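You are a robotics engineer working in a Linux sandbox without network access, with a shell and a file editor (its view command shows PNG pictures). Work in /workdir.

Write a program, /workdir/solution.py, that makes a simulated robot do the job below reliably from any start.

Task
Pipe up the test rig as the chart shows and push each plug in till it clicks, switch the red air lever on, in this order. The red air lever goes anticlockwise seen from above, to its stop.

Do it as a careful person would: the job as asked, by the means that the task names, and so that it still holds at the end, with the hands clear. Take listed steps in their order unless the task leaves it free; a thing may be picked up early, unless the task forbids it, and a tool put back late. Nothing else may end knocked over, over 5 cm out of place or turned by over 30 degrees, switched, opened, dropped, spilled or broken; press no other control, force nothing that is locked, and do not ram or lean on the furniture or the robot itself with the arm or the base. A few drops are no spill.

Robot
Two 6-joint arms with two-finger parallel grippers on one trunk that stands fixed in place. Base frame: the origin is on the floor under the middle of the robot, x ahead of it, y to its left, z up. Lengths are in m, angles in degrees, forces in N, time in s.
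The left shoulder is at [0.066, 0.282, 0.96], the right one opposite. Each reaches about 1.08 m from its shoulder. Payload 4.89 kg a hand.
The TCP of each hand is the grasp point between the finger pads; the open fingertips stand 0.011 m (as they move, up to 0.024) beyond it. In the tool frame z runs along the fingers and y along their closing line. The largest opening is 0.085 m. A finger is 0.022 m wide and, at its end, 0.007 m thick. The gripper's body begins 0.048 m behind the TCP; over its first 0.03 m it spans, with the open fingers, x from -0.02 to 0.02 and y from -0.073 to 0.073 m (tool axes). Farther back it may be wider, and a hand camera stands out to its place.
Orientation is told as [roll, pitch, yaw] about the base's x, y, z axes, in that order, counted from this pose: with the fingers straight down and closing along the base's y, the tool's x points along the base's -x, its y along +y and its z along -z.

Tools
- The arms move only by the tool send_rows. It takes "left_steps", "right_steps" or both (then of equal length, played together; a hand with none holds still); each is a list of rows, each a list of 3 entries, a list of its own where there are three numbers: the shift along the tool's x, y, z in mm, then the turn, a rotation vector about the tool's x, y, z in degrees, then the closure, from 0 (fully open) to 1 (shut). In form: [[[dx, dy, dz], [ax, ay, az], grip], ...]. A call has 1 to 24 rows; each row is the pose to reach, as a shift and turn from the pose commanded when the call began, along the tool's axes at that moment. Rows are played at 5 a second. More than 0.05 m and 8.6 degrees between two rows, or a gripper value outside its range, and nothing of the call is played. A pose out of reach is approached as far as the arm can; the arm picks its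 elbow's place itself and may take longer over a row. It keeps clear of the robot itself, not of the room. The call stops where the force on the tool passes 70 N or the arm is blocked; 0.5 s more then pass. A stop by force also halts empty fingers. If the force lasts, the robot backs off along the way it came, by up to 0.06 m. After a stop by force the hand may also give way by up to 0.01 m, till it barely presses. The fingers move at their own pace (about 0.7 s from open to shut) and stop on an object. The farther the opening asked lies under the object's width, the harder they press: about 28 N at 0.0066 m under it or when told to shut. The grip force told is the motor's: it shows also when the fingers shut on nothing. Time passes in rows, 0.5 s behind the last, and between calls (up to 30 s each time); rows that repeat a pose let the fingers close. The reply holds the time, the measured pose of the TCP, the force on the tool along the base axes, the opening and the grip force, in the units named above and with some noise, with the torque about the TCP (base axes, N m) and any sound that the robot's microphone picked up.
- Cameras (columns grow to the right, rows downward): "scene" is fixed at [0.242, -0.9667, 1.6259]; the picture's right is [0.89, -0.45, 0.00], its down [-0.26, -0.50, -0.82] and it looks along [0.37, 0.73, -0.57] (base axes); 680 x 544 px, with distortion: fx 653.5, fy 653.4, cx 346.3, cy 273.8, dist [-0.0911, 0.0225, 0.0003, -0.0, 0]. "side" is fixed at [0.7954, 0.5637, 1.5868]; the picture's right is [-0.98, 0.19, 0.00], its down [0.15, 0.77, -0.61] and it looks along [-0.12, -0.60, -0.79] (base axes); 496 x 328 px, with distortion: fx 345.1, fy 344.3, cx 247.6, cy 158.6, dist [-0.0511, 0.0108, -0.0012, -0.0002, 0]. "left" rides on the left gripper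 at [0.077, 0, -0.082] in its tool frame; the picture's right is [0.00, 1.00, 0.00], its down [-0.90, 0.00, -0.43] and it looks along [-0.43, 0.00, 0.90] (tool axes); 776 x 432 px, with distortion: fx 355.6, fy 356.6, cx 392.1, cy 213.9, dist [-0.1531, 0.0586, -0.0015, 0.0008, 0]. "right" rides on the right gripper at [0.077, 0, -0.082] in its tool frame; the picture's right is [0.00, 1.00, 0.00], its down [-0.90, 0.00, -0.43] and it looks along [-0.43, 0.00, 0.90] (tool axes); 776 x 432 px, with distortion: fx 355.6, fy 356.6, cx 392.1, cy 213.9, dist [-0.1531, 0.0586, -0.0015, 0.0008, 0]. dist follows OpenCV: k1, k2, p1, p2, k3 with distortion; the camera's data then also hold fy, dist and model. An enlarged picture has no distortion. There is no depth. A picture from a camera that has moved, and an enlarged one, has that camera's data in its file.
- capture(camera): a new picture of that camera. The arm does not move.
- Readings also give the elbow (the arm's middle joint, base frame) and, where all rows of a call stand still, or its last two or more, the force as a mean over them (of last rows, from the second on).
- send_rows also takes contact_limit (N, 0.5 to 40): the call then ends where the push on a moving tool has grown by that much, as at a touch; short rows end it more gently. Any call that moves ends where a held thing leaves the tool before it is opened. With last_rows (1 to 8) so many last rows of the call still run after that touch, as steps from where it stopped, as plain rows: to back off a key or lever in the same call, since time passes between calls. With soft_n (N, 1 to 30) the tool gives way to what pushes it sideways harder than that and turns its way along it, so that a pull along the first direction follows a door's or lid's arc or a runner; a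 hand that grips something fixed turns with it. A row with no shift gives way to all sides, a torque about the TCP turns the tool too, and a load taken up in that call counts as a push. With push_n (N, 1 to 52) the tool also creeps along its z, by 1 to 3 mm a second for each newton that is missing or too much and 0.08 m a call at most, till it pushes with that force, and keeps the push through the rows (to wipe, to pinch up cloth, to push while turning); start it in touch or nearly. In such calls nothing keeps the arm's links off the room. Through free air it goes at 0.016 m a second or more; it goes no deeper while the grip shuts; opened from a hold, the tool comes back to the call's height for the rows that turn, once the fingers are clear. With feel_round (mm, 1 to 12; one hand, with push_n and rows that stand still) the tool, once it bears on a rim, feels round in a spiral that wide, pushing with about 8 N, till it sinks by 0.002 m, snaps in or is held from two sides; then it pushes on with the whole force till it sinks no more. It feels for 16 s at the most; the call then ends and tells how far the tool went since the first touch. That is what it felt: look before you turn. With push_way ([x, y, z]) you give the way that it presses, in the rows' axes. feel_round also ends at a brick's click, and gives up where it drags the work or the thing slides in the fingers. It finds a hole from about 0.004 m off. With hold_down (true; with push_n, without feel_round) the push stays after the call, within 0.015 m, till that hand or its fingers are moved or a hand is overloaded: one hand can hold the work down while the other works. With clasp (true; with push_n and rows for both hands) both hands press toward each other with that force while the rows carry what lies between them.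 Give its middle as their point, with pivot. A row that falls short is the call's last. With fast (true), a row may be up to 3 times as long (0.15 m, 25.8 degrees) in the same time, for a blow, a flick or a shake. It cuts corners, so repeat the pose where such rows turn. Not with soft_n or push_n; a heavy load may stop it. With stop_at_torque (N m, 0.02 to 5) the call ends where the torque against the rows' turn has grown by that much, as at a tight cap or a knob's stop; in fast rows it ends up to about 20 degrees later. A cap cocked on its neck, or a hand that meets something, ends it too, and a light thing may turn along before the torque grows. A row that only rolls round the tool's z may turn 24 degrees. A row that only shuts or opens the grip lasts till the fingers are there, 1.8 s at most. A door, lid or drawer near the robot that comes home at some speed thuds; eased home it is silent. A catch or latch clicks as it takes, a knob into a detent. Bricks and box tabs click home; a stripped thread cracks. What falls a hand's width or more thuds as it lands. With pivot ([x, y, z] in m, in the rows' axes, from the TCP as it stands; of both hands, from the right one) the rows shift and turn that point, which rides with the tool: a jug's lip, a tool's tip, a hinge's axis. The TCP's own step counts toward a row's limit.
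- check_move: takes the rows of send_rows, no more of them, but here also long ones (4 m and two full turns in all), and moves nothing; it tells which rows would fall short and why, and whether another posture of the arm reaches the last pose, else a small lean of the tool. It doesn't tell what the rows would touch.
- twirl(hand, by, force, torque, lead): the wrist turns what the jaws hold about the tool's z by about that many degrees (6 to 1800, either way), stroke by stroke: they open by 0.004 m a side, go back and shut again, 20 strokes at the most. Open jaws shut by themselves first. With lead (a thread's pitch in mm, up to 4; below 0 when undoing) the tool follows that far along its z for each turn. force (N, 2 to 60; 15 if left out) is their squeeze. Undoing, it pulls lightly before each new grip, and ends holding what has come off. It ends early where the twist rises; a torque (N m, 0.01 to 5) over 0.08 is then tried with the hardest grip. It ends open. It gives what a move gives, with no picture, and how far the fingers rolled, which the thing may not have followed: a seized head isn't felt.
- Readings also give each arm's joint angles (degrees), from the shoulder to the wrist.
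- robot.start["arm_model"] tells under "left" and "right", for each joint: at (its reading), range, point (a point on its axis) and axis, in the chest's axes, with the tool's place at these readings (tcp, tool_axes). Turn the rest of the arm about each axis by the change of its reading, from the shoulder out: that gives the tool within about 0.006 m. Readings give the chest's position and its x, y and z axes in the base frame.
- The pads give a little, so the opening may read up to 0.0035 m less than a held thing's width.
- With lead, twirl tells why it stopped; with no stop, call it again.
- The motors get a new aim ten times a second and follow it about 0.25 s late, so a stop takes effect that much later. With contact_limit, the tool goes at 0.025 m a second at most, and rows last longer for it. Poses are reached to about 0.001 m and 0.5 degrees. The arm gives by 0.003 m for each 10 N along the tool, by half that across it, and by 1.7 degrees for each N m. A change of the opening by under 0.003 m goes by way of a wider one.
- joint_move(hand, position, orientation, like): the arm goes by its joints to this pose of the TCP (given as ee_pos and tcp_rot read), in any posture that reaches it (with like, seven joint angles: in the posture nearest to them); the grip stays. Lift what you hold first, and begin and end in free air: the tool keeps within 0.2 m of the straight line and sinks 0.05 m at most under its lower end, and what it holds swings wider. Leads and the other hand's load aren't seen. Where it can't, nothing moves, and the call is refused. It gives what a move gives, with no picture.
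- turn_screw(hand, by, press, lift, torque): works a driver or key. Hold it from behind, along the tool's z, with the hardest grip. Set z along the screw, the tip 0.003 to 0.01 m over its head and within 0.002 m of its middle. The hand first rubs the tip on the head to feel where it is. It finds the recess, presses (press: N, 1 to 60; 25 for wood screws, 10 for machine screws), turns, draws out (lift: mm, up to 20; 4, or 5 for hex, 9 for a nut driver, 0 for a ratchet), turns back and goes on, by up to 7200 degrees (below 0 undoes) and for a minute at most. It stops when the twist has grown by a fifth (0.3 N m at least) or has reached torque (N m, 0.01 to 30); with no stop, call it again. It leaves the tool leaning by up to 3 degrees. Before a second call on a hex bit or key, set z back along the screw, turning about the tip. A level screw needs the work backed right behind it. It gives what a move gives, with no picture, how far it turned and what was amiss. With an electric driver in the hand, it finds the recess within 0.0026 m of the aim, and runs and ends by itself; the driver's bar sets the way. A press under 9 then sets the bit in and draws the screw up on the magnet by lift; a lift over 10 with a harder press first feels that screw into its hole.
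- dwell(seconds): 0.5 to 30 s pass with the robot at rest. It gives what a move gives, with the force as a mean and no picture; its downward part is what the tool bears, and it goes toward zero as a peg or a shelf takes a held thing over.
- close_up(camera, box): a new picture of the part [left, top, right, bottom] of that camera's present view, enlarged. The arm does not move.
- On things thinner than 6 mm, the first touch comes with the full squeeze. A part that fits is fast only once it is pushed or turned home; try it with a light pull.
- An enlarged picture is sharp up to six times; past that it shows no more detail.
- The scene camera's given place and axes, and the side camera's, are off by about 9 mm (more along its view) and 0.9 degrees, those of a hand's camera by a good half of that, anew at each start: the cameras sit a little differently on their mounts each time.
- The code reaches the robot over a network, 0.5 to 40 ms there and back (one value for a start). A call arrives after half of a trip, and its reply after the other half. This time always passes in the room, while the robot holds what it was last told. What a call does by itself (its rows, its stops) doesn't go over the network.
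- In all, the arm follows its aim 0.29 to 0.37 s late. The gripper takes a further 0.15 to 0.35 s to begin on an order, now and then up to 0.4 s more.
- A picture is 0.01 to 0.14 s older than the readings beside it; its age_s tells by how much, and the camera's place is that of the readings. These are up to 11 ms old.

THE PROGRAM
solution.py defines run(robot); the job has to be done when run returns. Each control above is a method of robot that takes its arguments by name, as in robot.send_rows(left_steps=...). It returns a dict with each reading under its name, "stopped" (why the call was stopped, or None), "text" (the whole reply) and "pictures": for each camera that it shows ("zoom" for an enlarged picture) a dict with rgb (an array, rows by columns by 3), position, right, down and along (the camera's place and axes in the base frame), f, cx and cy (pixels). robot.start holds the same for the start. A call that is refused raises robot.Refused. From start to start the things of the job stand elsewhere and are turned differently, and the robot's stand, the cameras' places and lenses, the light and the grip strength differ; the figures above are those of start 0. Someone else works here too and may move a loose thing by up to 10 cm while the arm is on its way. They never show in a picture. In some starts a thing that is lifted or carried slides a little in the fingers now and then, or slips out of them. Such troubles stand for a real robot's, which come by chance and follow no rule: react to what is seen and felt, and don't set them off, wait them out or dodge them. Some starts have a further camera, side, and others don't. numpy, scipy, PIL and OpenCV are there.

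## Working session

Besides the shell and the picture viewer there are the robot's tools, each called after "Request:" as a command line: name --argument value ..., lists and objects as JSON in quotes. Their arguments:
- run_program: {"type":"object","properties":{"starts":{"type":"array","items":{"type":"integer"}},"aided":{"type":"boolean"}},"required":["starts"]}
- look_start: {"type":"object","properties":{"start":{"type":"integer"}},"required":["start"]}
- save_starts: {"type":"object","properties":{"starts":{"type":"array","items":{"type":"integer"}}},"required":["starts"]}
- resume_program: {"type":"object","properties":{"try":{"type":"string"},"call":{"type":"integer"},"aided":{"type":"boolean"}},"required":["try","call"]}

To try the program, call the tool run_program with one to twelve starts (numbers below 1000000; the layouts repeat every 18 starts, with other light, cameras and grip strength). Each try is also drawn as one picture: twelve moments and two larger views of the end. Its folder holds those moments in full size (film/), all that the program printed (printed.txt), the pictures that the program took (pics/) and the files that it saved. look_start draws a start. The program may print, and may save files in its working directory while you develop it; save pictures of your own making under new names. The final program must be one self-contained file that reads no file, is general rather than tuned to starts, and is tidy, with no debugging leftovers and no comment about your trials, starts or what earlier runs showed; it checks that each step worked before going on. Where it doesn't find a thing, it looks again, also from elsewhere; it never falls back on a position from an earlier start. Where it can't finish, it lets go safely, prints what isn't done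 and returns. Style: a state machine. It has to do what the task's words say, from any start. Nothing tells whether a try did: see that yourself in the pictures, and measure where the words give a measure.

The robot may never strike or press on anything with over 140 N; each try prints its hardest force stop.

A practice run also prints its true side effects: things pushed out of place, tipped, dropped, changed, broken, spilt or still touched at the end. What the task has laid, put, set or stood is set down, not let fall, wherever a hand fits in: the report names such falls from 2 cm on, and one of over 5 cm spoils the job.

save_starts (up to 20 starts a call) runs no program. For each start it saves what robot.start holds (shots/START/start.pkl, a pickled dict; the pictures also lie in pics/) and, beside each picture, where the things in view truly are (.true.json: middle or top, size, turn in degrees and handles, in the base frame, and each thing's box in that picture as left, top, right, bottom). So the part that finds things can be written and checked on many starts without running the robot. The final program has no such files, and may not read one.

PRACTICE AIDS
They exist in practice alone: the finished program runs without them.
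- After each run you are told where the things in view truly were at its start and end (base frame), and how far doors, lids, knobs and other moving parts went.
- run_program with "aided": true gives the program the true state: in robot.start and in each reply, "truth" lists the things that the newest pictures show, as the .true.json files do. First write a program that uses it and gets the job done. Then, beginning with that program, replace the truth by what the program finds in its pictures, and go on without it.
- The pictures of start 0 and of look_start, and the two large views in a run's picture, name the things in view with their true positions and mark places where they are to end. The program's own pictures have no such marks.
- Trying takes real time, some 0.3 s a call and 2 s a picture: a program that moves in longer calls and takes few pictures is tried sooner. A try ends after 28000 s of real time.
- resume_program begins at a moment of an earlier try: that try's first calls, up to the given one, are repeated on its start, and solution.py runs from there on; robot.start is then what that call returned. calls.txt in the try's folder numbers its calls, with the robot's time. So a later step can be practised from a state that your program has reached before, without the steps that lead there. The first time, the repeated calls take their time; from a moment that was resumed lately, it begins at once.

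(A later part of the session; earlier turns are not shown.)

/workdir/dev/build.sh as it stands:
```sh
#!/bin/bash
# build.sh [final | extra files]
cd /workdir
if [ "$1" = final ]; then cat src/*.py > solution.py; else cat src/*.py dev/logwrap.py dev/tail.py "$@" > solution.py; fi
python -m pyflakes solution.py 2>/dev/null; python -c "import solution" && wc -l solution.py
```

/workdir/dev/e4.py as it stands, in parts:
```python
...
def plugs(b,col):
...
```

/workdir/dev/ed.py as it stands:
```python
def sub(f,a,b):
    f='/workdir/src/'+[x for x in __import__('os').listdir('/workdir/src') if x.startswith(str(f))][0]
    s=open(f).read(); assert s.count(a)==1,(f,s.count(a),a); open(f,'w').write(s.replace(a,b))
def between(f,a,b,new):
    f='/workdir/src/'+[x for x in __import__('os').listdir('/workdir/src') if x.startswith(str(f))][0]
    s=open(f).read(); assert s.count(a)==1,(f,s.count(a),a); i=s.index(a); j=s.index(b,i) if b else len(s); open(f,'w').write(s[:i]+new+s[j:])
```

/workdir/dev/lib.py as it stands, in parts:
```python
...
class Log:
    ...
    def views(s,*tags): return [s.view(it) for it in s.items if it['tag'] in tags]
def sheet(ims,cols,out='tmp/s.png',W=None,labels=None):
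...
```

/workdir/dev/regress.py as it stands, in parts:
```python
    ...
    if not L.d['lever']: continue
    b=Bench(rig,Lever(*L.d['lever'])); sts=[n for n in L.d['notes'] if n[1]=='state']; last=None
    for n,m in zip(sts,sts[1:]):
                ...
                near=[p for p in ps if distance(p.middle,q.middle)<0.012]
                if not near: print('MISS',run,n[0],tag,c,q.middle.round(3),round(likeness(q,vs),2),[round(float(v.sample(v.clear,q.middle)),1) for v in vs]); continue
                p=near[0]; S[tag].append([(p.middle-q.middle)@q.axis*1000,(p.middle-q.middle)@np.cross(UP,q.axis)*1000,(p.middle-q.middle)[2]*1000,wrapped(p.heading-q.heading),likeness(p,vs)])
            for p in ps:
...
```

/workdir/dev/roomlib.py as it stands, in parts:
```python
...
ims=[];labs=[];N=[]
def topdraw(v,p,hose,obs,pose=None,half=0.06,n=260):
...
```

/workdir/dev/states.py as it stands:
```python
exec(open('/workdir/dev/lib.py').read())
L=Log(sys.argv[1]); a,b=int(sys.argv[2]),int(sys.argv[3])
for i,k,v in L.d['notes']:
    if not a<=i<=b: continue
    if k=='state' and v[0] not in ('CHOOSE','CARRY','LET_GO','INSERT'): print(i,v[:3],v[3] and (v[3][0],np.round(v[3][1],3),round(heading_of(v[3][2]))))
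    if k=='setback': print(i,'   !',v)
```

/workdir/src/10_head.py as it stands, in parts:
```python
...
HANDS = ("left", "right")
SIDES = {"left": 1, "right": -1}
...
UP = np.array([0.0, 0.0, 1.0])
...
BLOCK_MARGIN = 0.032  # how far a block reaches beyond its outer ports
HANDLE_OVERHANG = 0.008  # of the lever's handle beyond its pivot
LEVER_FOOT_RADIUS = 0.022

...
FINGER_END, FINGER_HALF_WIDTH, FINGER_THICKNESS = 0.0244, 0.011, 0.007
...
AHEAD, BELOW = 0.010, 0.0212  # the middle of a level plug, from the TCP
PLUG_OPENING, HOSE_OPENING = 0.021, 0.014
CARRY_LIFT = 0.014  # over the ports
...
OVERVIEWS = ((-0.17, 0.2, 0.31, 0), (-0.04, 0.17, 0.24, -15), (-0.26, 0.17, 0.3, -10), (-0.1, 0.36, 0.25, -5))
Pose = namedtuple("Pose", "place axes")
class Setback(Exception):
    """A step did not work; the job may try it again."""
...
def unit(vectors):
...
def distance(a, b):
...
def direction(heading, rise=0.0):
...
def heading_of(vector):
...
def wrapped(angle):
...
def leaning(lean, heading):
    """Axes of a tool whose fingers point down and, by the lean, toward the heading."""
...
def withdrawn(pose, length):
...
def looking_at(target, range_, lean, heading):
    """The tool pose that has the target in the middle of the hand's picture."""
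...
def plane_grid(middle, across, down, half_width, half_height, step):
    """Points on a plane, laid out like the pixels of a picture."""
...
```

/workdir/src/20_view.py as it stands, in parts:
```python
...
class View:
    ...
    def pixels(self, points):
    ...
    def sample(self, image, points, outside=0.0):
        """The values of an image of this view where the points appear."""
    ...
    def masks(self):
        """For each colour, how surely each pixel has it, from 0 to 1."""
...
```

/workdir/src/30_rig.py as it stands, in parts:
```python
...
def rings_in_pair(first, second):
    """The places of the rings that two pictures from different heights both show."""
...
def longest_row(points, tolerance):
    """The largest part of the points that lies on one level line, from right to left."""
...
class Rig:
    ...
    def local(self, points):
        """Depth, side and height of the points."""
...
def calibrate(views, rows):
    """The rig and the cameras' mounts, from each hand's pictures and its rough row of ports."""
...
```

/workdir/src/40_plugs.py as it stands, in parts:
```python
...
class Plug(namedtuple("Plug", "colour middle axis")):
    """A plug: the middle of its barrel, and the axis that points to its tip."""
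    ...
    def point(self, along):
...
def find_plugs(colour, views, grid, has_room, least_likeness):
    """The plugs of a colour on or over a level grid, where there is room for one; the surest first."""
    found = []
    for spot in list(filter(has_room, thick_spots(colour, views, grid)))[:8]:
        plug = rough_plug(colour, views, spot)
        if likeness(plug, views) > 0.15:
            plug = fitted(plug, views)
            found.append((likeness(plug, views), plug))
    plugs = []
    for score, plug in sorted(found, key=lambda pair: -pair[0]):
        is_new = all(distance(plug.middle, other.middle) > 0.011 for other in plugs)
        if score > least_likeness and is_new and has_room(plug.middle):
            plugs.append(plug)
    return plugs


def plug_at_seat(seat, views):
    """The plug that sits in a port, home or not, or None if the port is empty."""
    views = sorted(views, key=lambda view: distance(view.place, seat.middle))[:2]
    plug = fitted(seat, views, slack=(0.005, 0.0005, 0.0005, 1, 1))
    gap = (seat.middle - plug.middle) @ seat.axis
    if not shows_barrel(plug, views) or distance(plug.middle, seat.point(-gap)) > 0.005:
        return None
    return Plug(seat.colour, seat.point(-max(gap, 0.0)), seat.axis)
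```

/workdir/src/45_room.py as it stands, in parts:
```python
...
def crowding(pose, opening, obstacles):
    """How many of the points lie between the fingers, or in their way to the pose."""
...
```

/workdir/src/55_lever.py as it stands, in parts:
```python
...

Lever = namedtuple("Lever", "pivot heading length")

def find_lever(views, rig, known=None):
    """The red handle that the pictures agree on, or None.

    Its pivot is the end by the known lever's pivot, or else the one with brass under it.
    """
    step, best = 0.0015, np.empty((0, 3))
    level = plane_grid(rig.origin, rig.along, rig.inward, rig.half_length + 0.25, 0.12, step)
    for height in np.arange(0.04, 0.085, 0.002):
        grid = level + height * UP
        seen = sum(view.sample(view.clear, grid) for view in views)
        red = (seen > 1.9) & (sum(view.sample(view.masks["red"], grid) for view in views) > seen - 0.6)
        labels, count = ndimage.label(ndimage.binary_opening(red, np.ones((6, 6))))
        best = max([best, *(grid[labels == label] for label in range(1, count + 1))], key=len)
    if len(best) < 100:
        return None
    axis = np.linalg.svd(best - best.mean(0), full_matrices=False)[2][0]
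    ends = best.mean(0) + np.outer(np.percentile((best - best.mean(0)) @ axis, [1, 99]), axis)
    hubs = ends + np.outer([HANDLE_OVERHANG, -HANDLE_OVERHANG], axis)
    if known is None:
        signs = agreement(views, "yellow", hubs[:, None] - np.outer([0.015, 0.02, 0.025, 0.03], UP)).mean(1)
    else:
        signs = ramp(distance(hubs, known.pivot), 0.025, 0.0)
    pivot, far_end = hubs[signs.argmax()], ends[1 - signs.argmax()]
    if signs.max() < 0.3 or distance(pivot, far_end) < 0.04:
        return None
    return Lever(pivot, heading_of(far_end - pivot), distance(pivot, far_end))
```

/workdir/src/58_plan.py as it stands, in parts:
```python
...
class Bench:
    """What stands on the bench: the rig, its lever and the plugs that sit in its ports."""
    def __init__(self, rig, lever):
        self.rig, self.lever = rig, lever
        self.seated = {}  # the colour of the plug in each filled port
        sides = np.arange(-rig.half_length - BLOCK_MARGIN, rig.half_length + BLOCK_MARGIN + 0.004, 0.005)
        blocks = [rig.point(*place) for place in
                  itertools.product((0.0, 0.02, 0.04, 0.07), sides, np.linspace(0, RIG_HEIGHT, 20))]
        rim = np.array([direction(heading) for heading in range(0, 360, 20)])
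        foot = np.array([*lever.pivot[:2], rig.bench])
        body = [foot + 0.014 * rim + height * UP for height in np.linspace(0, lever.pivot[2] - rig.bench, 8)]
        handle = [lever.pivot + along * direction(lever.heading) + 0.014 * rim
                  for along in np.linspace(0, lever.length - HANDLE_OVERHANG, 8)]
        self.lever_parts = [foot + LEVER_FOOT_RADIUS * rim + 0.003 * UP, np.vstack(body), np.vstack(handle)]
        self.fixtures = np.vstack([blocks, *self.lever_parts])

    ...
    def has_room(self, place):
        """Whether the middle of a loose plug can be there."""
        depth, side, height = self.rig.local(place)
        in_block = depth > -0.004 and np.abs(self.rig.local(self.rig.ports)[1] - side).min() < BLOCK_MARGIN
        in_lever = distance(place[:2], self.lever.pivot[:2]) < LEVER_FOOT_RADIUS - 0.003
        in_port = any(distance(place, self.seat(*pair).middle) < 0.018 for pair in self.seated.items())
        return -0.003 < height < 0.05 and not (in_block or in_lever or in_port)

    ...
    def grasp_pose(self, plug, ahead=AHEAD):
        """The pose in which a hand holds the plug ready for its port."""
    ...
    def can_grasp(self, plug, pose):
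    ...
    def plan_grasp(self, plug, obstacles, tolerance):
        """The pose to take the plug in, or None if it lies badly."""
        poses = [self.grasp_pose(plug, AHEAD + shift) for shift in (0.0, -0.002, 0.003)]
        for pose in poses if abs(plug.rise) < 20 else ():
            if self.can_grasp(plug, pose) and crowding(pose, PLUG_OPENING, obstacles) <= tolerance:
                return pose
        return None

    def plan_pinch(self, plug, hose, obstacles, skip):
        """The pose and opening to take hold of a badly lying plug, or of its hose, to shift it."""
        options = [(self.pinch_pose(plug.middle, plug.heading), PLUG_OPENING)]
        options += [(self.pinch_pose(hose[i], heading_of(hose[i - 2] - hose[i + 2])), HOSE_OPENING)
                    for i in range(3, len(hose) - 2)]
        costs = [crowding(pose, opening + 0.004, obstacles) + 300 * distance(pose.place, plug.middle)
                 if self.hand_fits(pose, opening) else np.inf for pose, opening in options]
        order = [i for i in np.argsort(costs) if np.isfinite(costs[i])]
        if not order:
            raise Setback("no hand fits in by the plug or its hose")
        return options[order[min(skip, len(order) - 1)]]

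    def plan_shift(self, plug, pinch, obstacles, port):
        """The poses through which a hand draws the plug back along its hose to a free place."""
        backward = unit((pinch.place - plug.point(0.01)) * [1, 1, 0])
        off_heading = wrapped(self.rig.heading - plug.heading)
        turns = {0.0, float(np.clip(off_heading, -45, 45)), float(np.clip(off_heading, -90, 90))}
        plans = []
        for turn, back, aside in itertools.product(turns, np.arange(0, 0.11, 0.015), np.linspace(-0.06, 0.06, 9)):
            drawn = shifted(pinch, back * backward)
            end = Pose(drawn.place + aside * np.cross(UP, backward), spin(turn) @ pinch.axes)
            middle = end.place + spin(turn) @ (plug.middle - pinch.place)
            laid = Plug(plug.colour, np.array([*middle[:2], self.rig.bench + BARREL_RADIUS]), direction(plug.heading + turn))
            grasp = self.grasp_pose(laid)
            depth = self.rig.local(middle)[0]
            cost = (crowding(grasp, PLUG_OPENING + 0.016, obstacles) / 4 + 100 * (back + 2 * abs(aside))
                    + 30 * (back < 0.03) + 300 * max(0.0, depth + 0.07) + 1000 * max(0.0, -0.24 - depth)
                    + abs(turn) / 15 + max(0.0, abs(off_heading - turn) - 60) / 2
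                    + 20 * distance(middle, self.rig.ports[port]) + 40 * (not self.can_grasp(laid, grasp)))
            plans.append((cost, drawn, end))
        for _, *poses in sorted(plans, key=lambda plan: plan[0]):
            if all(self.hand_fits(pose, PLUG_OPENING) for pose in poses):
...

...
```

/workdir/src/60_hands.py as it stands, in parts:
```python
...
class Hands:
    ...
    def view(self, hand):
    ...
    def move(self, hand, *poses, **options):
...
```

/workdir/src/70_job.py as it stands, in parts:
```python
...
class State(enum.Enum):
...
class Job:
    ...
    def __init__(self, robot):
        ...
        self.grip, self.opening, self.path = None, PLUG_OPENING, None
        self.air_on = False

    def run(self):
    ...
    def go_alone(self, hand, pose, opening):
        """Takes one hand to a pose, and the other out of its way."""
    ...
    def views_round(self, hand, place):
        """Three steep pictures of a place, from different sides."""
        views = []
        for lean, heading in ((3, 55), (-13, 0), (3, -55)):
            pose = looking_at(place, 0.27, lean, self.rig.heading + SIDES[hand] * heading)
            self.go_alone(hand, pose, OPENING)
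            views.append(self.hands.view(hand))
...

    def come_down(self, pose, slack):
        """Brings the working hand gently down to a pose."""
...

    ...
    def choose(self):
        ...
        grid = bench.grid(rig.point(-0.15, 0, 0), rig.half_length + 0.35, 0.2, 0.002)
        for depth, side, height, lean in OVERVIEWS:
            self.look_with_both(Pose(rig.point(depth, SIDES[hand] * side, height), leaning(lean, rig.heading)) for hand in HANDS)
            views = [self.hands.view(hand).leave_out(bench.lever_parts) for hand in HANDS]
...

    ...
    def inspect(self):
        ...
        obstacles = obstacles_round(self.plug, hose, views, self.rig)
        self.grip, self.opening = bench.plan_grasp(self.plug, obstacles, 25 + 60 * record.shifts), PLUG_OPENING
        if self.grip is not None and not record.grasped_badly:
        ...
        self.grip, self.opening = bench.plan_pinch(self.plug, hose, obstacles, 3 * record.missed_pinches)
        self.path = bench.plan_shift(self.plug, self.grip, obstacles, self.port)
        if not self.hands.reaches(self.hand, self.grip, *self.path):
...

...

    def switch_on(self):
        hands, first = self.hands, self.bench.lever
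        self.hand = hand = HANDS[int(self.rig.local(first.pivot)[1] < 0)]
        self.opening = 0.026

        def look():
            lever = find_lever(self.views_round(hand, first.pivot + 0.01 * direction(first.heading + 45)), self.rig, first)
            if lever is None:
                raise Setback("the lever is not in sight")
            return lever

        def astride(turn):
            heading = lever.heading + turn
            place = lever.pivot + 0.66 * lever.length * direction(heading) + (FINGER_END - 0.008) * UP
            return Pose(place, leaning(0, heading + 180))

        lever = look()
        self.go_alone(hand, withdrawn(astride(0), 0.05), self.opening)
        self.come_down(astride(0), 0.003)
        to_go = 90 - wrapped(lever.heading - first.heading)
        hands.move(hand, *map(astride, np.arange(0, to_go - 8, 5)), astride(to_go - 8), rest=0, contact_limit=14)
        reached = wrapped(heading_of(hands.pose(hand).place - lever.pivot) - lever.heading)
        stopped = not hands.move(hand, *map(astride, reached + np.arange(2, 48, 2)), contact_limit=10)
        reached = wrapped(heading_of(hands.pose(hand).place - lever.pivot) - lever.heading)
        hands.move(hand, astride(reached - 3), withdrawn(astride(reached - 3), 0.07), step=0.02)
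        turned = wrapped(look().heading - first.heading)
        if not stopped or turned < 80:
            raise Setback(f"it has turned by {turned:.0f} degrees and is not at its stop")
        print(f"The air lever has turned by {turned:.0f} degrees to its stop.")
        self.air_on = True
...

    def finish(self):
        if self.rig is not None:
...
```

```bash
cd /workdir; cat > tmp/t15.py <<'E'
exec(open('/workdir/dev/fitlib.py').read())
np.set_printoptions(linewidth=200,suppress=True)
for run in sorted(os.listdir('runs')):
    if run<'007': continue
    L=Log(run); rig=L.rig; vs=[v for v in L.views('SURVEY') if v.hand=='left'][:7]
    r=[]
    for w in (1,0):
        lv=find_lever(vs,rig); r.append(lv and (np.round((lv.pivot-[0.88,rig.ports[-1][1]+0.094,0.798])*1000,1),round(lv.heading),round(lv.length*1000)))
        L.white={h:np.ones(3) for h in HANDS}; vs=[v for v in L.views('SURVEY') if v.hand=='left'][:7]
    print(run,*r)
E
python tmp/t15.py; python dev/states.py 008_start19 105 170;  python dev/states.py 008_start23 85 290 | grep -v GRASP
```

```text
007_start0 (array([-1.4, -2.3,  2.3]), 86, 65) (array([-0.1, -1.9,  0.3]), 86, 65)
007_start10 (array([ 0.3, -1.8,  0.3]), 87, 65) (array([ 1.9, -1. , -1.7]), 87, 65)
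007_start4 (array([ 2.9,  0.4, -3.4]), 88, 65) (array([ 2.2, -0.4, -3.4]), 87, 66)
008_start19 (array([ 0.8,  0.1, -1.5]), 88, 61) (array([ 2.2,  0.1, -3.5]), 88, 62)
008_start20 (array([ 1.4, -0.7, -1.8]), 87, 64) (array([ 2.4, -0.1, -3.8]), 87, 64)
008_start21 (array([ 2.4,  0.2, -5.6]), 88, 66) (array([ 2.8,  0.2, -5.6]), 87, 66)
008_start23 (array([ 1.5, -0.9, -1.2]), 88, 62) (array([ 2.5, -0.8, -3.2]), 87, 62)
008_start24 (array([-1. , -2.3,  0.6]), 84, 46) (array([ 2.3, -0.9, -3.4]), 86, 48)
008_start25 (array([ 2.5, -0.5, -1.4]), 88, 65) (array([ 2.2, -1.7, -1.4]), 88, 66)
008_start26 (array([-1.3, -2.1,  2. ]), 86, 64) (array([-1.8, -2.4,  2. ]), 86, 65)
008_start27 (array([ 0.1, -0.3,  2. ]), 88, 61) (array([ 2.4, -1.2, -2. ]), 88, 63)
008_start31 (array([ 0.1, -1.2, -1.6]), 87, 66) (array([ 0.1, -1.5, -1.6]), 87, 66)
008_start33 (array([ 0.6, -1.6,  0.9]), 86, 66) (array([ 0.6, -1.6,  0.9]), 86, 66)
008_start34 (array([ 1.3, -0.9, -1.8]), 87, 63) (array([ 0.3, -0.9, -1.8]), 87, 63)
008_start35 (array([ 2. , -0. , -3.2]), 87, 63) (array([ 2.1, -0. , -3.2]), 87, 64)
112 ['INSPECT', 'right', 3] ('black', array([ 0.723, -0.037,  0.746]), 55)
119 ['GRASP', 'right', 3] ('black', array([ 0.723, -0.036,  0.746]), 54)
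124    ! something stopped the hand on its way down
128 ['INSPECT', 'right', 3] ('black', array([ 0.716, -0.034,  0.746]), 82)
135 ['SHIFT', 'right', 3] ('black', array([ 0.717, -0.034,  0.746]), 82)
149 ['INSPECT', 'right', 3] ('black', array([ 0.722, -0.079,  0.747]), 76)
156 ['GRASP', 'right', 3] ('black', array([ 0.722, -0.078,  0.747]), 77)
85 ['INSPECT', 'right', 2] ('black', array([ 0.832, -0.142,  0.746]), 6)
99    ! the plug does not sit well in the fingers
105 ['INSPECT', 'right', 2] ('black', array([ 0.832, -0.142,  0.746]), 6)
112 ['SHIFT', 'right', 2] ('black', array([ 0.832, -0.141,  0.746]), 6)
126 ['INSPECT', 'right', 2] ('black', array([ 0.802, -0.145,  0.746]), 4)
153 ['INSPECT', 'right', 3] ('black', array([ 0.808, -0.054,  0.746]), 45)
180 ['INSPECT', 'left', 6] ('yellow', array([ 0.719, -0.01 ,  0.747]), -16)
207 ['INSPECT', 'left', 9] ('yellow', array([0.753, 0.046, 0.747]), 29)
214 ['SHIFT', 'left', 9] ('yellow', array([0.753, 0.046, 0.747]), 29)
228 ['INSPECT', 'left', 9] ('yellow', array([0.716, 0.027, 0.747]), 30)
235 ['SHIFT', 'left', 9] ('yellow', array([0.716, 0.026, 0.747]), 30)
249 ['INSPECT', 'left', 9] ('yellow', array([0.675, 0.009, 0.746]), 46)
256 ['SHIFT', 'left', 9] ('yellow', array([0.675, 0.009, 0.746]), 45)
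270 ['INSPECT', 'left', 9] ('yellow', array([ 0.683, -0.079,  0.747]), -7)
```

```bash
cd /workdir; python dev/calls.py 008_start19 119 127 | cut -c1-190; cat > dev/plans.py <<'E'
# plans.py run:index ... : top views of the inspection before that log index, with the planned grip
__name__='x'
exec(open('/workdir/dev/roomlib.py').read())
for arg in sys.argv[1:]:
    run,i=arg.split(':'); i=int(i); L=Log(run); N=L.d['notes']
    st=[n for n in N if n[1]=='state' and n[0]==i][-1][2]; p=Plug(*st[3]); grip=Pose(*st[4])
    hose=[n for n in N if n[1]=='trace_hose' and n[0]<=i][-1][2]; obs=[n for n in N if n[1]=='obstacles_round' and n[0]<=i][-1][2]
    it=[it for it in L.items if it['tag']=='INSPECT' and it['i']<i][-2]; v=L.view(it)
    b=Bench(L.rig,Lever(*L.d['lever'][:len(Lever._fields)])); n=crowding(b.grasp_pose(p),PLUG_OPENING,obs)
    im=topdraw(v,p,hose,obs[::3],grip,half=0.09,n=420)
    if st[0]=='SHIFT':
        ax=unit(p.axis*[1,1,0]); lf=np.cross(UP,ax); c=p.point(-0.02); s=0.18/420; P=np.array([grip.place]+[q[0] for q in st[5]])
        cv2.polylines(im,[np.c_[210-(P-c)@lf/s,210-(P-c)@ax/s].round().astype(np.int32)],False,(0,0,0),2)
    ims.append(im); labs.append(f'{run[4:]} {i} {st[0]} n={n}')
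sheet(ims,4,labels=labs)
E
python dev/plans.py 008_start19:119 008_start23:214 008_start23:235 008_start23:256
```

```text
-- ['GRASP', 'right', 3] ('black', array([ 0.7233, -0.0359,  0.7457]), 54)
119 GRASP: r 8 {} t190 [0.6983, -0.0722, 0.8629] [-0.3, -20.0, 54.9] F [-0.02, 0.06, -0.09] w 0.0215  
120 GRASP: r 2 {} t191 [0.7028, -0.0623, 0.8341] [0.2, -19.8, 54.2] F [-0.7, 0.4, -0.3] w 0.0215  
121 GRASP:capture
122 GRASP: r 6 {'contact_limit': 5} t194 [0.7153, -0.0477, 0.7782] [-0.1, -20.4, 54.3] F [-0.3, 0.6, 0.4] w 0.0215  
123 GRASP: r 5 {'contact_limit': 5} t196 [0.717, -0.0455, 0.7737] [0.0, -20.3, 54.3] F [0.2, 0.5, 0.5] w 0.0215 stopped in row 5 (right hand): the force on the tool changed by as much as was
-- SETBACK something stopped the hand on its way down
-- ['LET_GO', 'right', 3] ('black', array([ 0.7233, -0.0359,  0.7457]), 54)
124 LET_GO r 5 {} t198 [0.699, -0.0695, 0.8577] [0.0, -20.3, 54.3] F [0.2, 0.2, 0.1] w 0.0215  
-- ['CHOOSE', 'right', 3] ('black', array([ 0.7233, -0.0359,  0.7457]), 54)
125 CHOOSE r 13 {} t201 [0.7046, -0.3716, 1.0506] [-0.1, -0.2, -0.1] F [-0.31, -0.38, 0.13] w 0.085  
126 CHOOSE:capture
127 CHOOSE:capture
```

View /workdir/tmp/s.png

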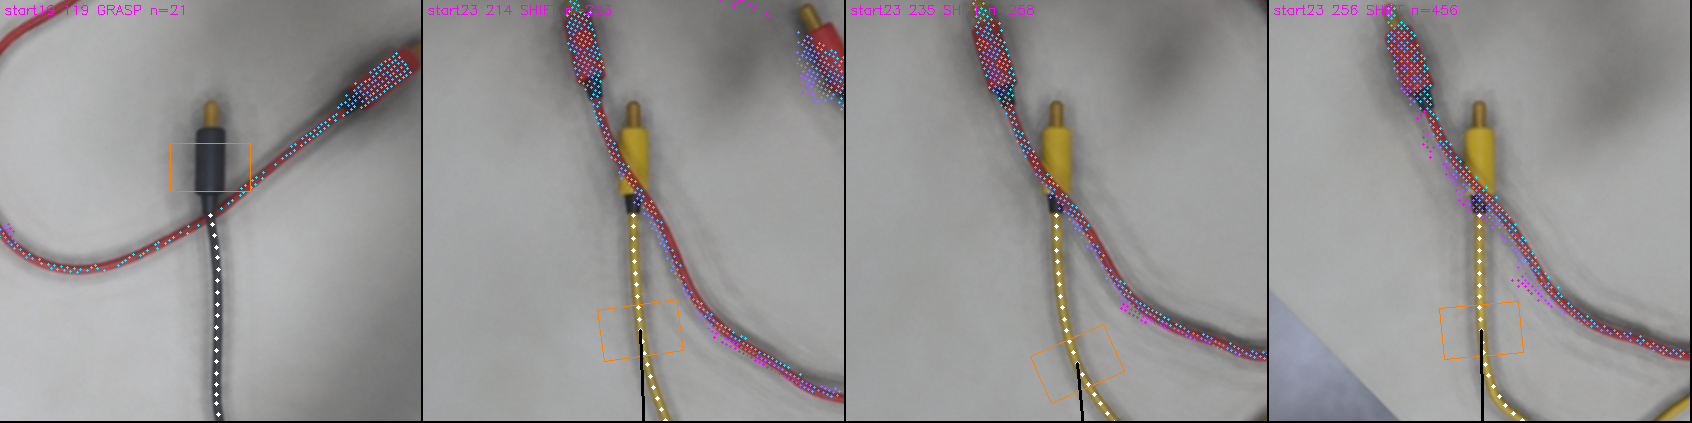

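```bash
cd /workdir; python - <<'E'
exec(open('/workdir/dev/ed.py').read())
sub(10,'''HANDLE_OVERHANG = 0.008  # of the lever's handle beyond its pivot
LEVER_FOOT_RADIUS = 0.022''','''HANDLE_LENGTH, HANDLE_OVERHANG = 0.062, 0.008  # of the lever's handle, on either side of its pivot
LEVER_FOOT_RADIUS = 0.026''')
sub(55,'"pivot heading length"','"pivot heading"')
sub(55,'heading_of(far_end - pivot), distance(pivot, far_end))','heading_of(far_end - pivot))')
sub(55,'distance(pivot, far_end) < 0.04','distance(pivot, far_end) < 0.6 * HANDLE_LENGTH')
sub(58,'lever.length - HANDLE_OVERHANG','HANDLE_LENGTH - HANDLE_OVERHANG')
sub(58,'LEVER_FOOT_RADIUS - 0.003','LEVER_FOOT_RADIUS')
sub(70,'0.66 * lever.length','0.68 * HANDLE_LENGTH')
between(58,'        poses = [self.grasp_pose(plug, AHEAD + shift)','    def plan_pinch','''        poses = [self.grasp_pose(plug, AHEAD + shift) for shift in (0.0, -0.002, 0.003)]
        counts = [crowding(pose, PLUG_OPENING, obstacles) if self.can_grasp(plug, pose) else np.inf for pose in poses]
        best = np.argmin(np.add(counts, [0, 3, 5]))
        return poses[best] if counts[best] <= tolerance and abs(plug.rise) < 20 else None

''')
sub(58,'def plan_shift(self, plug, pinch, obstacles, port):','def plan_shift(self, plug, pinch, obstacles, port, sideways):')
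sub(58,'+ 30 * (back < 0.03) +','+ 30 * (back < 0.03) + 30 * (sideways and abs(aside) < 0.04)\n                    +')
sub(70,'obstacles, self.port)','obstacles, self.port, record.shifts % 2 == 1)')
sub(70,'25 + 60 * record.shifts','20 + 30 * record.shifts')
between(40,'    plugs = []\n    for score','def plug_at_seat','''    plugs = []
    for score, plug in sorted(found, key=lambda pair: 8 * pair[1].middle[2] - pair[0]):
        is_new = all(distance(plug.middle, other.middle) > 0.011 for other in plugs)
        if score > least_likeness and is_new and has_room(plug.middle):
            plugs.append(plug)
    return plugs


''')
sub(40,'where there is room for one; the surest first."""','where there is room for one; low and sure ones first."""')
sub(70,'''        self.air_on = False
''','''        self.misses = 0  # close looks in a row that found no plug
        self.air_on = False
''')
sub(70,'''        for depth, side, height, lean in OVERVIEWS:
''','''        for depth, side, height, lean in np.roll(OVERVIEWS, -self.misses, axis=0):
''')
sub(70,'''        views = []
        for lean, heading in ((3, 55), (-13, 0), (3, -55)):
            pose = looking_at(place, 0.27, lean, self.rig.heading + SIDES[hand] * heading)
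''','''        views, twist = [], (0, 20, -20)[self.misses % 3]
        for lean, heading in ((3, 55), (-13, 0), (3, -55)):
            pose = looking_at(place, 0.27, lean, self.rig.heading + SIDES[hand] * heading + twist)
''')
sub(70,'''        if not near:
            raise''','''        self.misses = 0 if near else self.misses + 1
        if not near:
            raise''')
sub(70,'''self.rig, first)
''','''self.rig, first)
            self.misses = 0 if lever else self.misses + 1
''')
sub(70,'close looks in a row that found no plug','close looks in a row that found nothing; the next ones are from elsewhere')
E
sed -i "s/Lever(\*L.d\['lever'\])/Lever(*L.d['lever'][:2])/" dev/regress.py
cat > tmp/t15.py <<'E'
exec(open('/workdir/dev/fitlib.py').read())
np.set_printoptions(linewidth=200,suppress=True)
_a=agreement
def agreement(*a):
    r=_a(*a); print(r.mean(1).round(2),end=' '); return r
for run in sorted(os.listdir('runs')):
    if run<'007': continue
    L=Log(run); L.white={h:np.ones(3) for h in HANDS}; find_lever([v for v in L.views('SURVEY') if v.hand=='left'][:7],L.rig)
print()
for run in ('008_start19','008_start24','008_start35'):
    L=Log(run); print(run)
    for i,(tag,kw,rep) in enumerate(L.log):
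        if tag=='SWITCH_ON:send_rows' and kw.get('contact_limit',0)>6: print(i,kw['contact_limit'],len(kw['left_steps']),rep['left_ee_pos'],rep['left_tcp_rot'],rep['left_contact_force'],(rep['stopped'] or '')[:40],rep.get('heard'))
E
python tmp/t15.py; dev/build.sh
```

```text
[0.   0.97] [0.   0.98] [0.   0.98] [0.   0.97] [0.   0.98] [0.   0.97] [0.   0.95] [0.   0.98] [0.   0.98] [0.   0.96] [0.01 0.96] [0.   0.98] [0.96 0.  ] [0.08 0.98] [0.   0.98] 
008_start19
371 14 18 [0.8408, 0.1746, 0.8109] [0.2, 0.0, -9.8] [1.5, 1.7, 0.7]  None
372 10 24 [0.8398, 0.1662, 0.8107] [0.7, 0.0, 7.7] [-1.1, 2.6, 0.4] stopped in row 11 (left hand): the force None
008_start24
313 14 17 [0.8406, 0.2752, 0.8145] [0.1, -0.2, -12.3] [0.6, 2.7, -0.4]  None
314 10 24 [0.8404, 0.2655, 0.8155] [0.4, -0.1, 5.6] [0.2, 3.2, -0.1] stopped in row 12 (left hand): the force None
008_start35
335 14 18 [0.8442, 0.2271, 0.808] [0.4, 0.0, -10.9] [-1.3, 2.8, -0.4]  None
336 10 24 [0.8448, 0.2163, 0.8061] [0.2, -0.1, 9.6] [0.1, 2.8, 0.5] stopped in row 13 (left hand): the force None
1467 solution.py
```

```bash
cd /workdir; cat > tmp/t16.py <<'E'
exec(open('/workdir/dev/fitlib.py').read())
np.set_printoptions(linewidth=200,suppress=True)
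L=Log('008_start26'); good=dict(L.mounts); L.mounts={h:np.zeros(6) for h in HANDS}; L.white={h:np.ones(3) for h in HANDS}
views={h:[v for v in L.views('SURVEY') if v.hand==h][:7] for h in HANDS}
rows = {hand: longest_row(rings_in_pair(*views[hand][:2]), 0.006) for hand in HANDS}; print({h:len(r) for h,r in rows.items()})
rig,m=calibrate(views,rows); print(np.abs(rig.ports-L.rig.ports).max(),[(m[h]-good[h]).round(4) for h in HANDS])
print(find_lever(views['left'],rig)); print([ (n[0],n[1],n[2]) for n in L.d['notes'][:6] if n[1]!='state'])
P=np.array([0.88,0.27,0.798])+np.outer([0,0.02,0.04,0.06],[0,1,0])
for v in views['left']: print(v.sample(v.clear,P).round(1),v.sample(v.masks['red'],P).round(1),v.pixels(P[-1]).round())
print('right',[v.sample(v.clear,P).round(1) for v in views['right']])
E
python tmp/t16.py
```

```text
{'left': 8, 'right': 10}
0.000544789763679776 [array([-0.0003,  0.0006, -0.0003,  0.0012, -0.0001,  0.0002]), array([-0.0004,  0.    ,  0.    , -0.0002,  0.0001,  0.0004])]
None
[(22, 'find_lever', None), (22, 'find_lever', None), (22, 'setback', 'the lever is not in sight'), (43, 'find_lever', [array([0.8803656 , 0.27011598, 0.79804425]), 86.7972130651479, np.float64(0.06245302963860727)])]
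[1. 1. 1. 1.] [1. 1. 1. 1.] [513. 211.]
[1. 1. 1. 0.] [1. 1. 0. 0.] [539. 275.]
[1. 1. 1. 1.] [1. 1. 1. 1.] [732. 236.]
[0. 0. 0. 0.] [0. 0. 0. 0.] [584. 304.]
[1. 1. 1. 1.] [1. 1. 1. 1.] [692. 223.]
[1. 0. 0. 0.] [1. 0. 0. 0.] [1175.  -45.]
[1. 1. 0. 0.] [1. 1. 0. 0.] [851. 216.]
right [array([1., 1., 1., 0.], dtype=float32), array([0., 0., 0., 0.], dtype=float32), array([0., 0., 0., 0.], dtype=float32), array([0., 0., 0., 0.], dtype=float32), array([0., 0., 0., 0.], dtype=float32), array([0., 0., 0., 0.], dtype=float32), array([0., 0., 0., 0.], dtype=float32)]
```

```bash
cd /workdir; cat >> tmp/t16.py <<'E'
print('---'); views=views['left']; step=0.0015
level = plane_grid(rig.origin, rig.along, rig.inward, rig.half_length + 0.25, 0.12, step)
for height in np.arange(0.04, 0.085, 0.004):
    grid = level + height * UP
    seen = sum(view.sample(view.clear, grid) for view in views)
    red = (seen > 1.9) & (sum(view.sample(view.masks["red"], grid) for view in views) > seen - 0.6)
    labels, count = ndimage.label(ndimage.binary_opening(red, np.ones((6, 6))))
    print(round(height,3),[(int((labels==k).sum()),grid[labels==k].mean(0).round(3).tolist(),seen[labels==k].mean().round(1)) for k in range(1,count+1)])
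E
python tmp/t16.py | sed -n '/---/,$p' | cut -c1-220
```

```text
---
0.04 []
0.044 []
0.048 [(169, [0.893, 0.286, 0.788], np.float32(5.6)), (83, [0.895, 0.33, 0.788], np.float32(3.1))]
0.052 [(335, [0.886, 0.282, 0.792], np.float32(5.6)), (113, [0.89, 0.328, 0.792], np.float32(3.0))]
0.056 [(359, [0.883, 0.28, 0.796], np.float32(5.6)), (166, [0.886, 0.325, 0.796], np.float32(3.0))]
0.06 [(372, [0.88, 0.277, 0.8], np.float32(5.6)), (193, [0.882, 0.323, 0.8], np.float32(3.0))]
0.064 [(346, [0.877, 0.275, 0.804], np.float32(5.6)), (175, [0.879, 0.321, 0.804], np.float32(3.0))]
0.068 [(216, [0.873, 0.275, 0.808], np.float32(5.5)), (132, [0.875, 0.317, 0.808], np.float32(3.0))]
0.072 []
0.076 []
0.08 []
0.084 []
```

```bash
cd /workdir; python - <<'E'
exec(open('/workdir/dev/ed.py').read())
sub(55,'> seen - 0.6)','> 0.72 * seen)')
between(70,'    def switch_on(self):','    def finish','''    def switch_on(self):
        hands, hand = self.hands, HANDS[int(self.rig.local(self.bench.lever.pivot)[1] < 0)]
        self.hand, self.opening = hand, LEVER_OPENING
        lever = self.look_at_lever()
        if self.shut_heading is None:
            self.shut_heading = lever.heading

        def astride(turn):
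            place = lever.pivot + 0.68 * HANDLE_LENGTH * direction(lever.heading + turn) + (FINGER_END - 0.008) * UP
            return Pose(place, leaning(0, lever.heading + turn + 180))

        def reached():
            return wrapped(heading_of(hands.pose(hand).place - lever.pivot) - lever.heading)

        self.go_alone(hand, withdrawn(astride(0), 0.05), self.opening)
        self.come_down(astride(0), 0.003)
        free_turn = max(0.0, LEVER_TRAVEL - 8 - wrapped(lever.heading - self.shut_heading))
        hands.move(hand, *map(astride, np.linspace(0, free_turn, 18)), rest=0, contact_limit=14)
        stopped = not hands.move(hand, *map(astride, reached() + np.arange(2, 48, 2)), contact_limit=10)
        eased = astride(reached() - 3)
        hands.move(hand, eased, withdrawn(eased, 0.07), step=0.02)
        turned = wrapped(self.look_at_lever().heading - self.shut_heading)
        if not stopped or turned < LEVER_TRAVEL - 5:
            raise Setback(f"it has turned by {turned:.0f} degrees and is not at its stop")
        print(f"The air lever has turned by {turned:.0f} degrees to its stop.")
        self.air_on = True
        return State.FINISH

''')
sub(70,'''    def come_down(self''','''    def look_at_lever(self):
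        known = self.bench.lever
        views = self.views_round(self.hand, known.pivot + 0.01 * direction(known.heading + LEVER_TRAVEL / 2))
        lever = find_lever(views, self.rig, known)
        self.misses = 0 if lever else self.misses + 1
        if lever is None:
            raise Setback("the lever is not in sight")
        return lever

    def come_down(self''')
sub(70,'''        self.air_on = False
''','''        self.shut_heading, self.air_on = None, False
''')
sub(10,'PLUG_OPENING, HOSE_OPENING = 0.021, 0.014','PLUG_OPENING, HOSE_OPENING, LEVER_OPENING = 0.021, 0.014, 0.026')
sub(10,'LEVER_FOOT_RADIUS = 0.026','LEVER_FOOT_RADIUS = 0.026\nLEVER_TRAVEL = 90.0')
E
python tmp/t16.py | grep Lever | head -1; cat > tmp/t15.py <<'E'
exec(open('/workdir/dev/fitlib.py').read())
np.set_printoptions(linewidth=200,suppress=True)
for run in sorted(os.listdir('runs')):
    if run<'007': continue
    L=Log(run); rig=L.rig; sw=L.views('SWITCH_ON'); L.white={h:np.ones(3) for h in HANDS}; k=find_lever([v for v in L.views('SURVEY') if v.hand=='left'][-7:],rig)
    print(run,*[(np.round((lv.pivot-[0.88,rig.ports[-1][1]+0.094,0.798])*1000).tolist(),round(lv.heading,1)) for lv in [k]+([find_lever(sw[:3],rig,k),find_lever(sw[-3:],rig,k)] if sw else [])])
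E
python tmp/t15.py; dev/build.sh
```

```text
Lever(pivot=array([0.88046297, 0.26825767, 0.79822683]), heading=86.35475037758573)
007_start0 ([6.0, -1.0, -4.0], 88.1) ([1.0, -2.0, 0.0], 90.2) ([2.0, -2.0, -4.0], 89.3)
007_start10 ([6.0, -0.0, -4.0], 86.7) ([2.0, -2.0, -4.0], 89.2) ([2.0, -2.0, -4.0], 89.0)
007_start4 ([5.0, -1.0, -3.0], 87.5) ([2.0, -3.0, -3.0], 89.2) ([2.0, -3.0, -3.0], 89.1)
008_start19 ([4.0, -1.0, -3.0], 87.2) ([1.0, -1.0, -3.0], 89.2) ([1.0, 0.0, 3.0], -179.9)
008_start20 ([5.0, -0.0, -4.0], 86.9)
008_start21 ([3.0, -0.0, -4.0], 88.0) ([0.0, -1.0, -4.0], 89.3) ([1.0, 1.0, 0.0], -179.1)
008_start23 ([4.0, -1.0, -3.0], 86.1) ([2.0, -1.0, -3.0], 89.9) ([3.0, 1.0, -1.0], -179.3)
008_start24 ([5.0, -1.0, -3.0], 87.5) ([2.0, -2.0, -3.0], 89.6) ([3.0, -0.0, 1.0], 179.3)
008_start25 ([3.0, -1.0, -1.0], 86.8) ([2.0, -2.0, -1.0], 89.7) ([2.0, -0.0, 1.0], 179.7)
008_start26 ([3.0, -1.0, -2.0], 86.0) ([3.0, -2.0, -6.0], 89.8) ([3.0, -0.0, 0.0], -179.4)
008_start27 ([6.0, -1.0, -4.0], 86.7)
008_start31 ([5.0, -1.0, -4.0], 89.4) ([1.0, -1.0, -6.0], 89.0) ([2.0, 0.0, 0.0], 179.7)
008_start33 ([9.0, 2.0, -5.0], 87.4) ([4.0, -0.0, -9.0], 89.0) ([3.0, 0.0, 1.0], -179.5)
008_start34 ([3.0, -1.0, -4.0], 85.5) ([1.0, -2.0, -4.0], 89.1) ([2.0, -1.0, 0.0], 179.6)
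008_start35 ([4.0, -1.0, -3.0], 87.3) ([1.0, -2.0, -1.0], 90.3) ([2.0, 0.0, 1.0], -179.6)
1472 solution.py
```

```bash
cd /workdir; python - <<'E'
exec(open('/workdir/dev/ed.py').read())
between(55,'    step, best = 0.0015','    axis = np.linalg','''    level = plane_grid(rig.origin, rig.along, rig.inward, rig.half_length + 0.25, 0.12, 0.0015)
    slices = []
    for height in np.arange(0.024, 0.096, 0.002):
        grid = level + height * UP
        seen = sum(view.sample(view.clear, grid) for view in views)
        red = (seen > 1.9) & (sum(view.sample(view.masks["red"], grid) for view in views) > 0.72 * seen)
        labels, count = ndimage.label(ndimage.binary_opening(red, np.ones((6, 6))))
        slices.append(max([[], *(grid[labels == label] for label in range(1, count + 1))], key=len))
    sizes = np.array([len(points) for points in slices])
    large = np.flatnonzero(sizes > max(100, 0.7 * sizes.max()))
    if not len(large):
        return None
    best = slices[large[len(large) // 2]]
''')
E
python tmp/t16.py | grep Lever | head -1; python tmp/t15.py; dev/build.sh
```

```text
Lever(pivot=array([0.87771346, 0.2667199 , 0.80022683]), heading=84.68733355013944)
007_start0 ([0.0, -2.0, 0.0], 85.7) ([3.0, -2.0, -8.0], 88.8) ([4.0, -1.0, -8.0], 89.6)
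007_start10 ([1.0, -3.0, 0.0], 86.1) ([4.0, -0.0, -10.0], 89.6) ([3.0, -0.0, -8.0], 89.6)
007_start4 ([-1.0, -3.0, 1.0], 86.1) ([3.0, -1.0, -7.0], 89.0) ([3.0, -1.0, -7.0], 89.8)
008_start19 ([2.0, -1.0, -1.0], 87.2) ([3.0, 0.0, -7.0], 89.9) ([1.0, 0.0, 1.0], -179.9)
008_start20 ([-0.0, -2.0, 0.0], 85.1)
008_start21 ([1.0, -2.0, -2.0], 87.5) ([2.0, 0.0, -10.0], 89.0) ([1.0, 1.0, 0.0], -179.1)
008_start23 ([2.0, -1.0, -1.0], 85.9) ([3.0, -0.0, -7.0], 89.5) ([3.0, 1.0, -1.0], -179.3)
008_start24 ([-0.0, -2.0, 1.0], 85.9) ([3.0, -1.0, -9.0], 88.8) ([3.0, -0.0, 1.0], 179.3)
008_start25 ([0.0, -2.0, 1.0], 85.7) ([3.0, -0.0, -7.0], 89.7) ([2.0, -0.0, 1.0], 179.7)
008_start26 ([1.0, -2.0, 0.0], 86.4) ([3.0, -1.0, -8.0], 89.0) ([3.0, -1.0, -2.0], -179.4)
008_start27 ([3.0, -1.0, -2.0], 87.0)
008_start31 ([2.0, -2.0, -2.0], 87.9) ([3.0, 0.0, -10.0], 89.5) ([2.0, 0.0, 0.0], 179.7)
008_start33 ([1.0, -2.0, 1.0], 86.7) ([3.0, -1.0, -7.0], 88.8) ([3.0, 0.0, 1.0], -179.5)
008_start34 ([-1.0, -2.0, 0.0], 85.9) ([3.0, -1.0, -10.0], 88.9) ([2.0, -1.0, 0.0], 179.6)
008_start35 ([-0.0, -1.0, 1.0], 86.7) ([3.0, -0.0, -9.0], 88.9) ([2.0, 0.0, 1.0], -179.6)
1475 solution.py
```

```bash
cd /workdir; ls; wc -l src/*; cat src/55_lever.py
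```

```text
dev
pics
runs
shots
solution.py
src
start0
tmp
  133 src/10_head.py
   84 src/20_view.py
  158 src/30_rig.py
  189 src/40_plugs.py
   48 src/45_room.py
  101 src/50_chart.py
   36 src/55_lever.py
  124 src/58_plan.py
  110 src/60_hands.py
  443 src/70_job.py
 1426 total
# ---------------------------------------------------------------- the air lever

Lever = namedtuple("Lever", "pivot heading")


def find_lever(views, rig, known=None):
    """The red handle that the pictures agree on, or None.

    Its pivot is the end by the known lever's pivot, or else the one with brass under it.
    """
    level = plane_grid(rig.origin, rig.along, rig.inward, rig.half_length + 0.25, 0.12, 0.0015)
    slices = []
    for height in np.arange(0.024, 0.096, 0.002):
        grid = level + height * UP
        seen = sum(view.sample(view.clear, grid) for view in views)
        red = (seen > 1.9) & (sum(view.sample(view.masks["red"], grid) for view in views) > 0.72 * seen)
        labels, count = ndimage.label(ndimage.binary_opening(red, np.ones((6, 6))))
        slices.append(max([[], *(grid[labels == label] for label in range(1, count + 1))], key=len))
    sizes = np.array([len(points) for points in slices])
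    large = np.flatnonzero(sizes > max(100, 0.7 * sizes.max()))
    if not len(large):
        return None
    best = slices[large[len(large) // 2]]
    axis = np.linalg.svd(best - best.mean(0), full_matrices=False)[2][0]
    ends = best.mean(0) + np.outer(np.percentile((best - best.mean(0)) @ axis, [1, 99]), axis)
    hubs = ends + np.outer([HANDLE_OVERHANG, -HANDLE_OVERHANG], axis)
    if known is None:
        signs = agreement(views, "yellow", hubs[:, None] - np.outer([0.015, 0.02, 0.025, 0.03], UP)).mean(1)
    else:
        signs = ramp(distance(hubs, known.pivot), 0.025, 0.0)
    pivot, far_end = hubs[signs.argmax()], ends[1 - signs.argmax()]
    if signs.max() < 0.3 or distance(pivot, far_end) < 0.6 * HANDLE_LENGTH:
        return None
    return Lever(pivot, heading_of(far_end - pivot))
```

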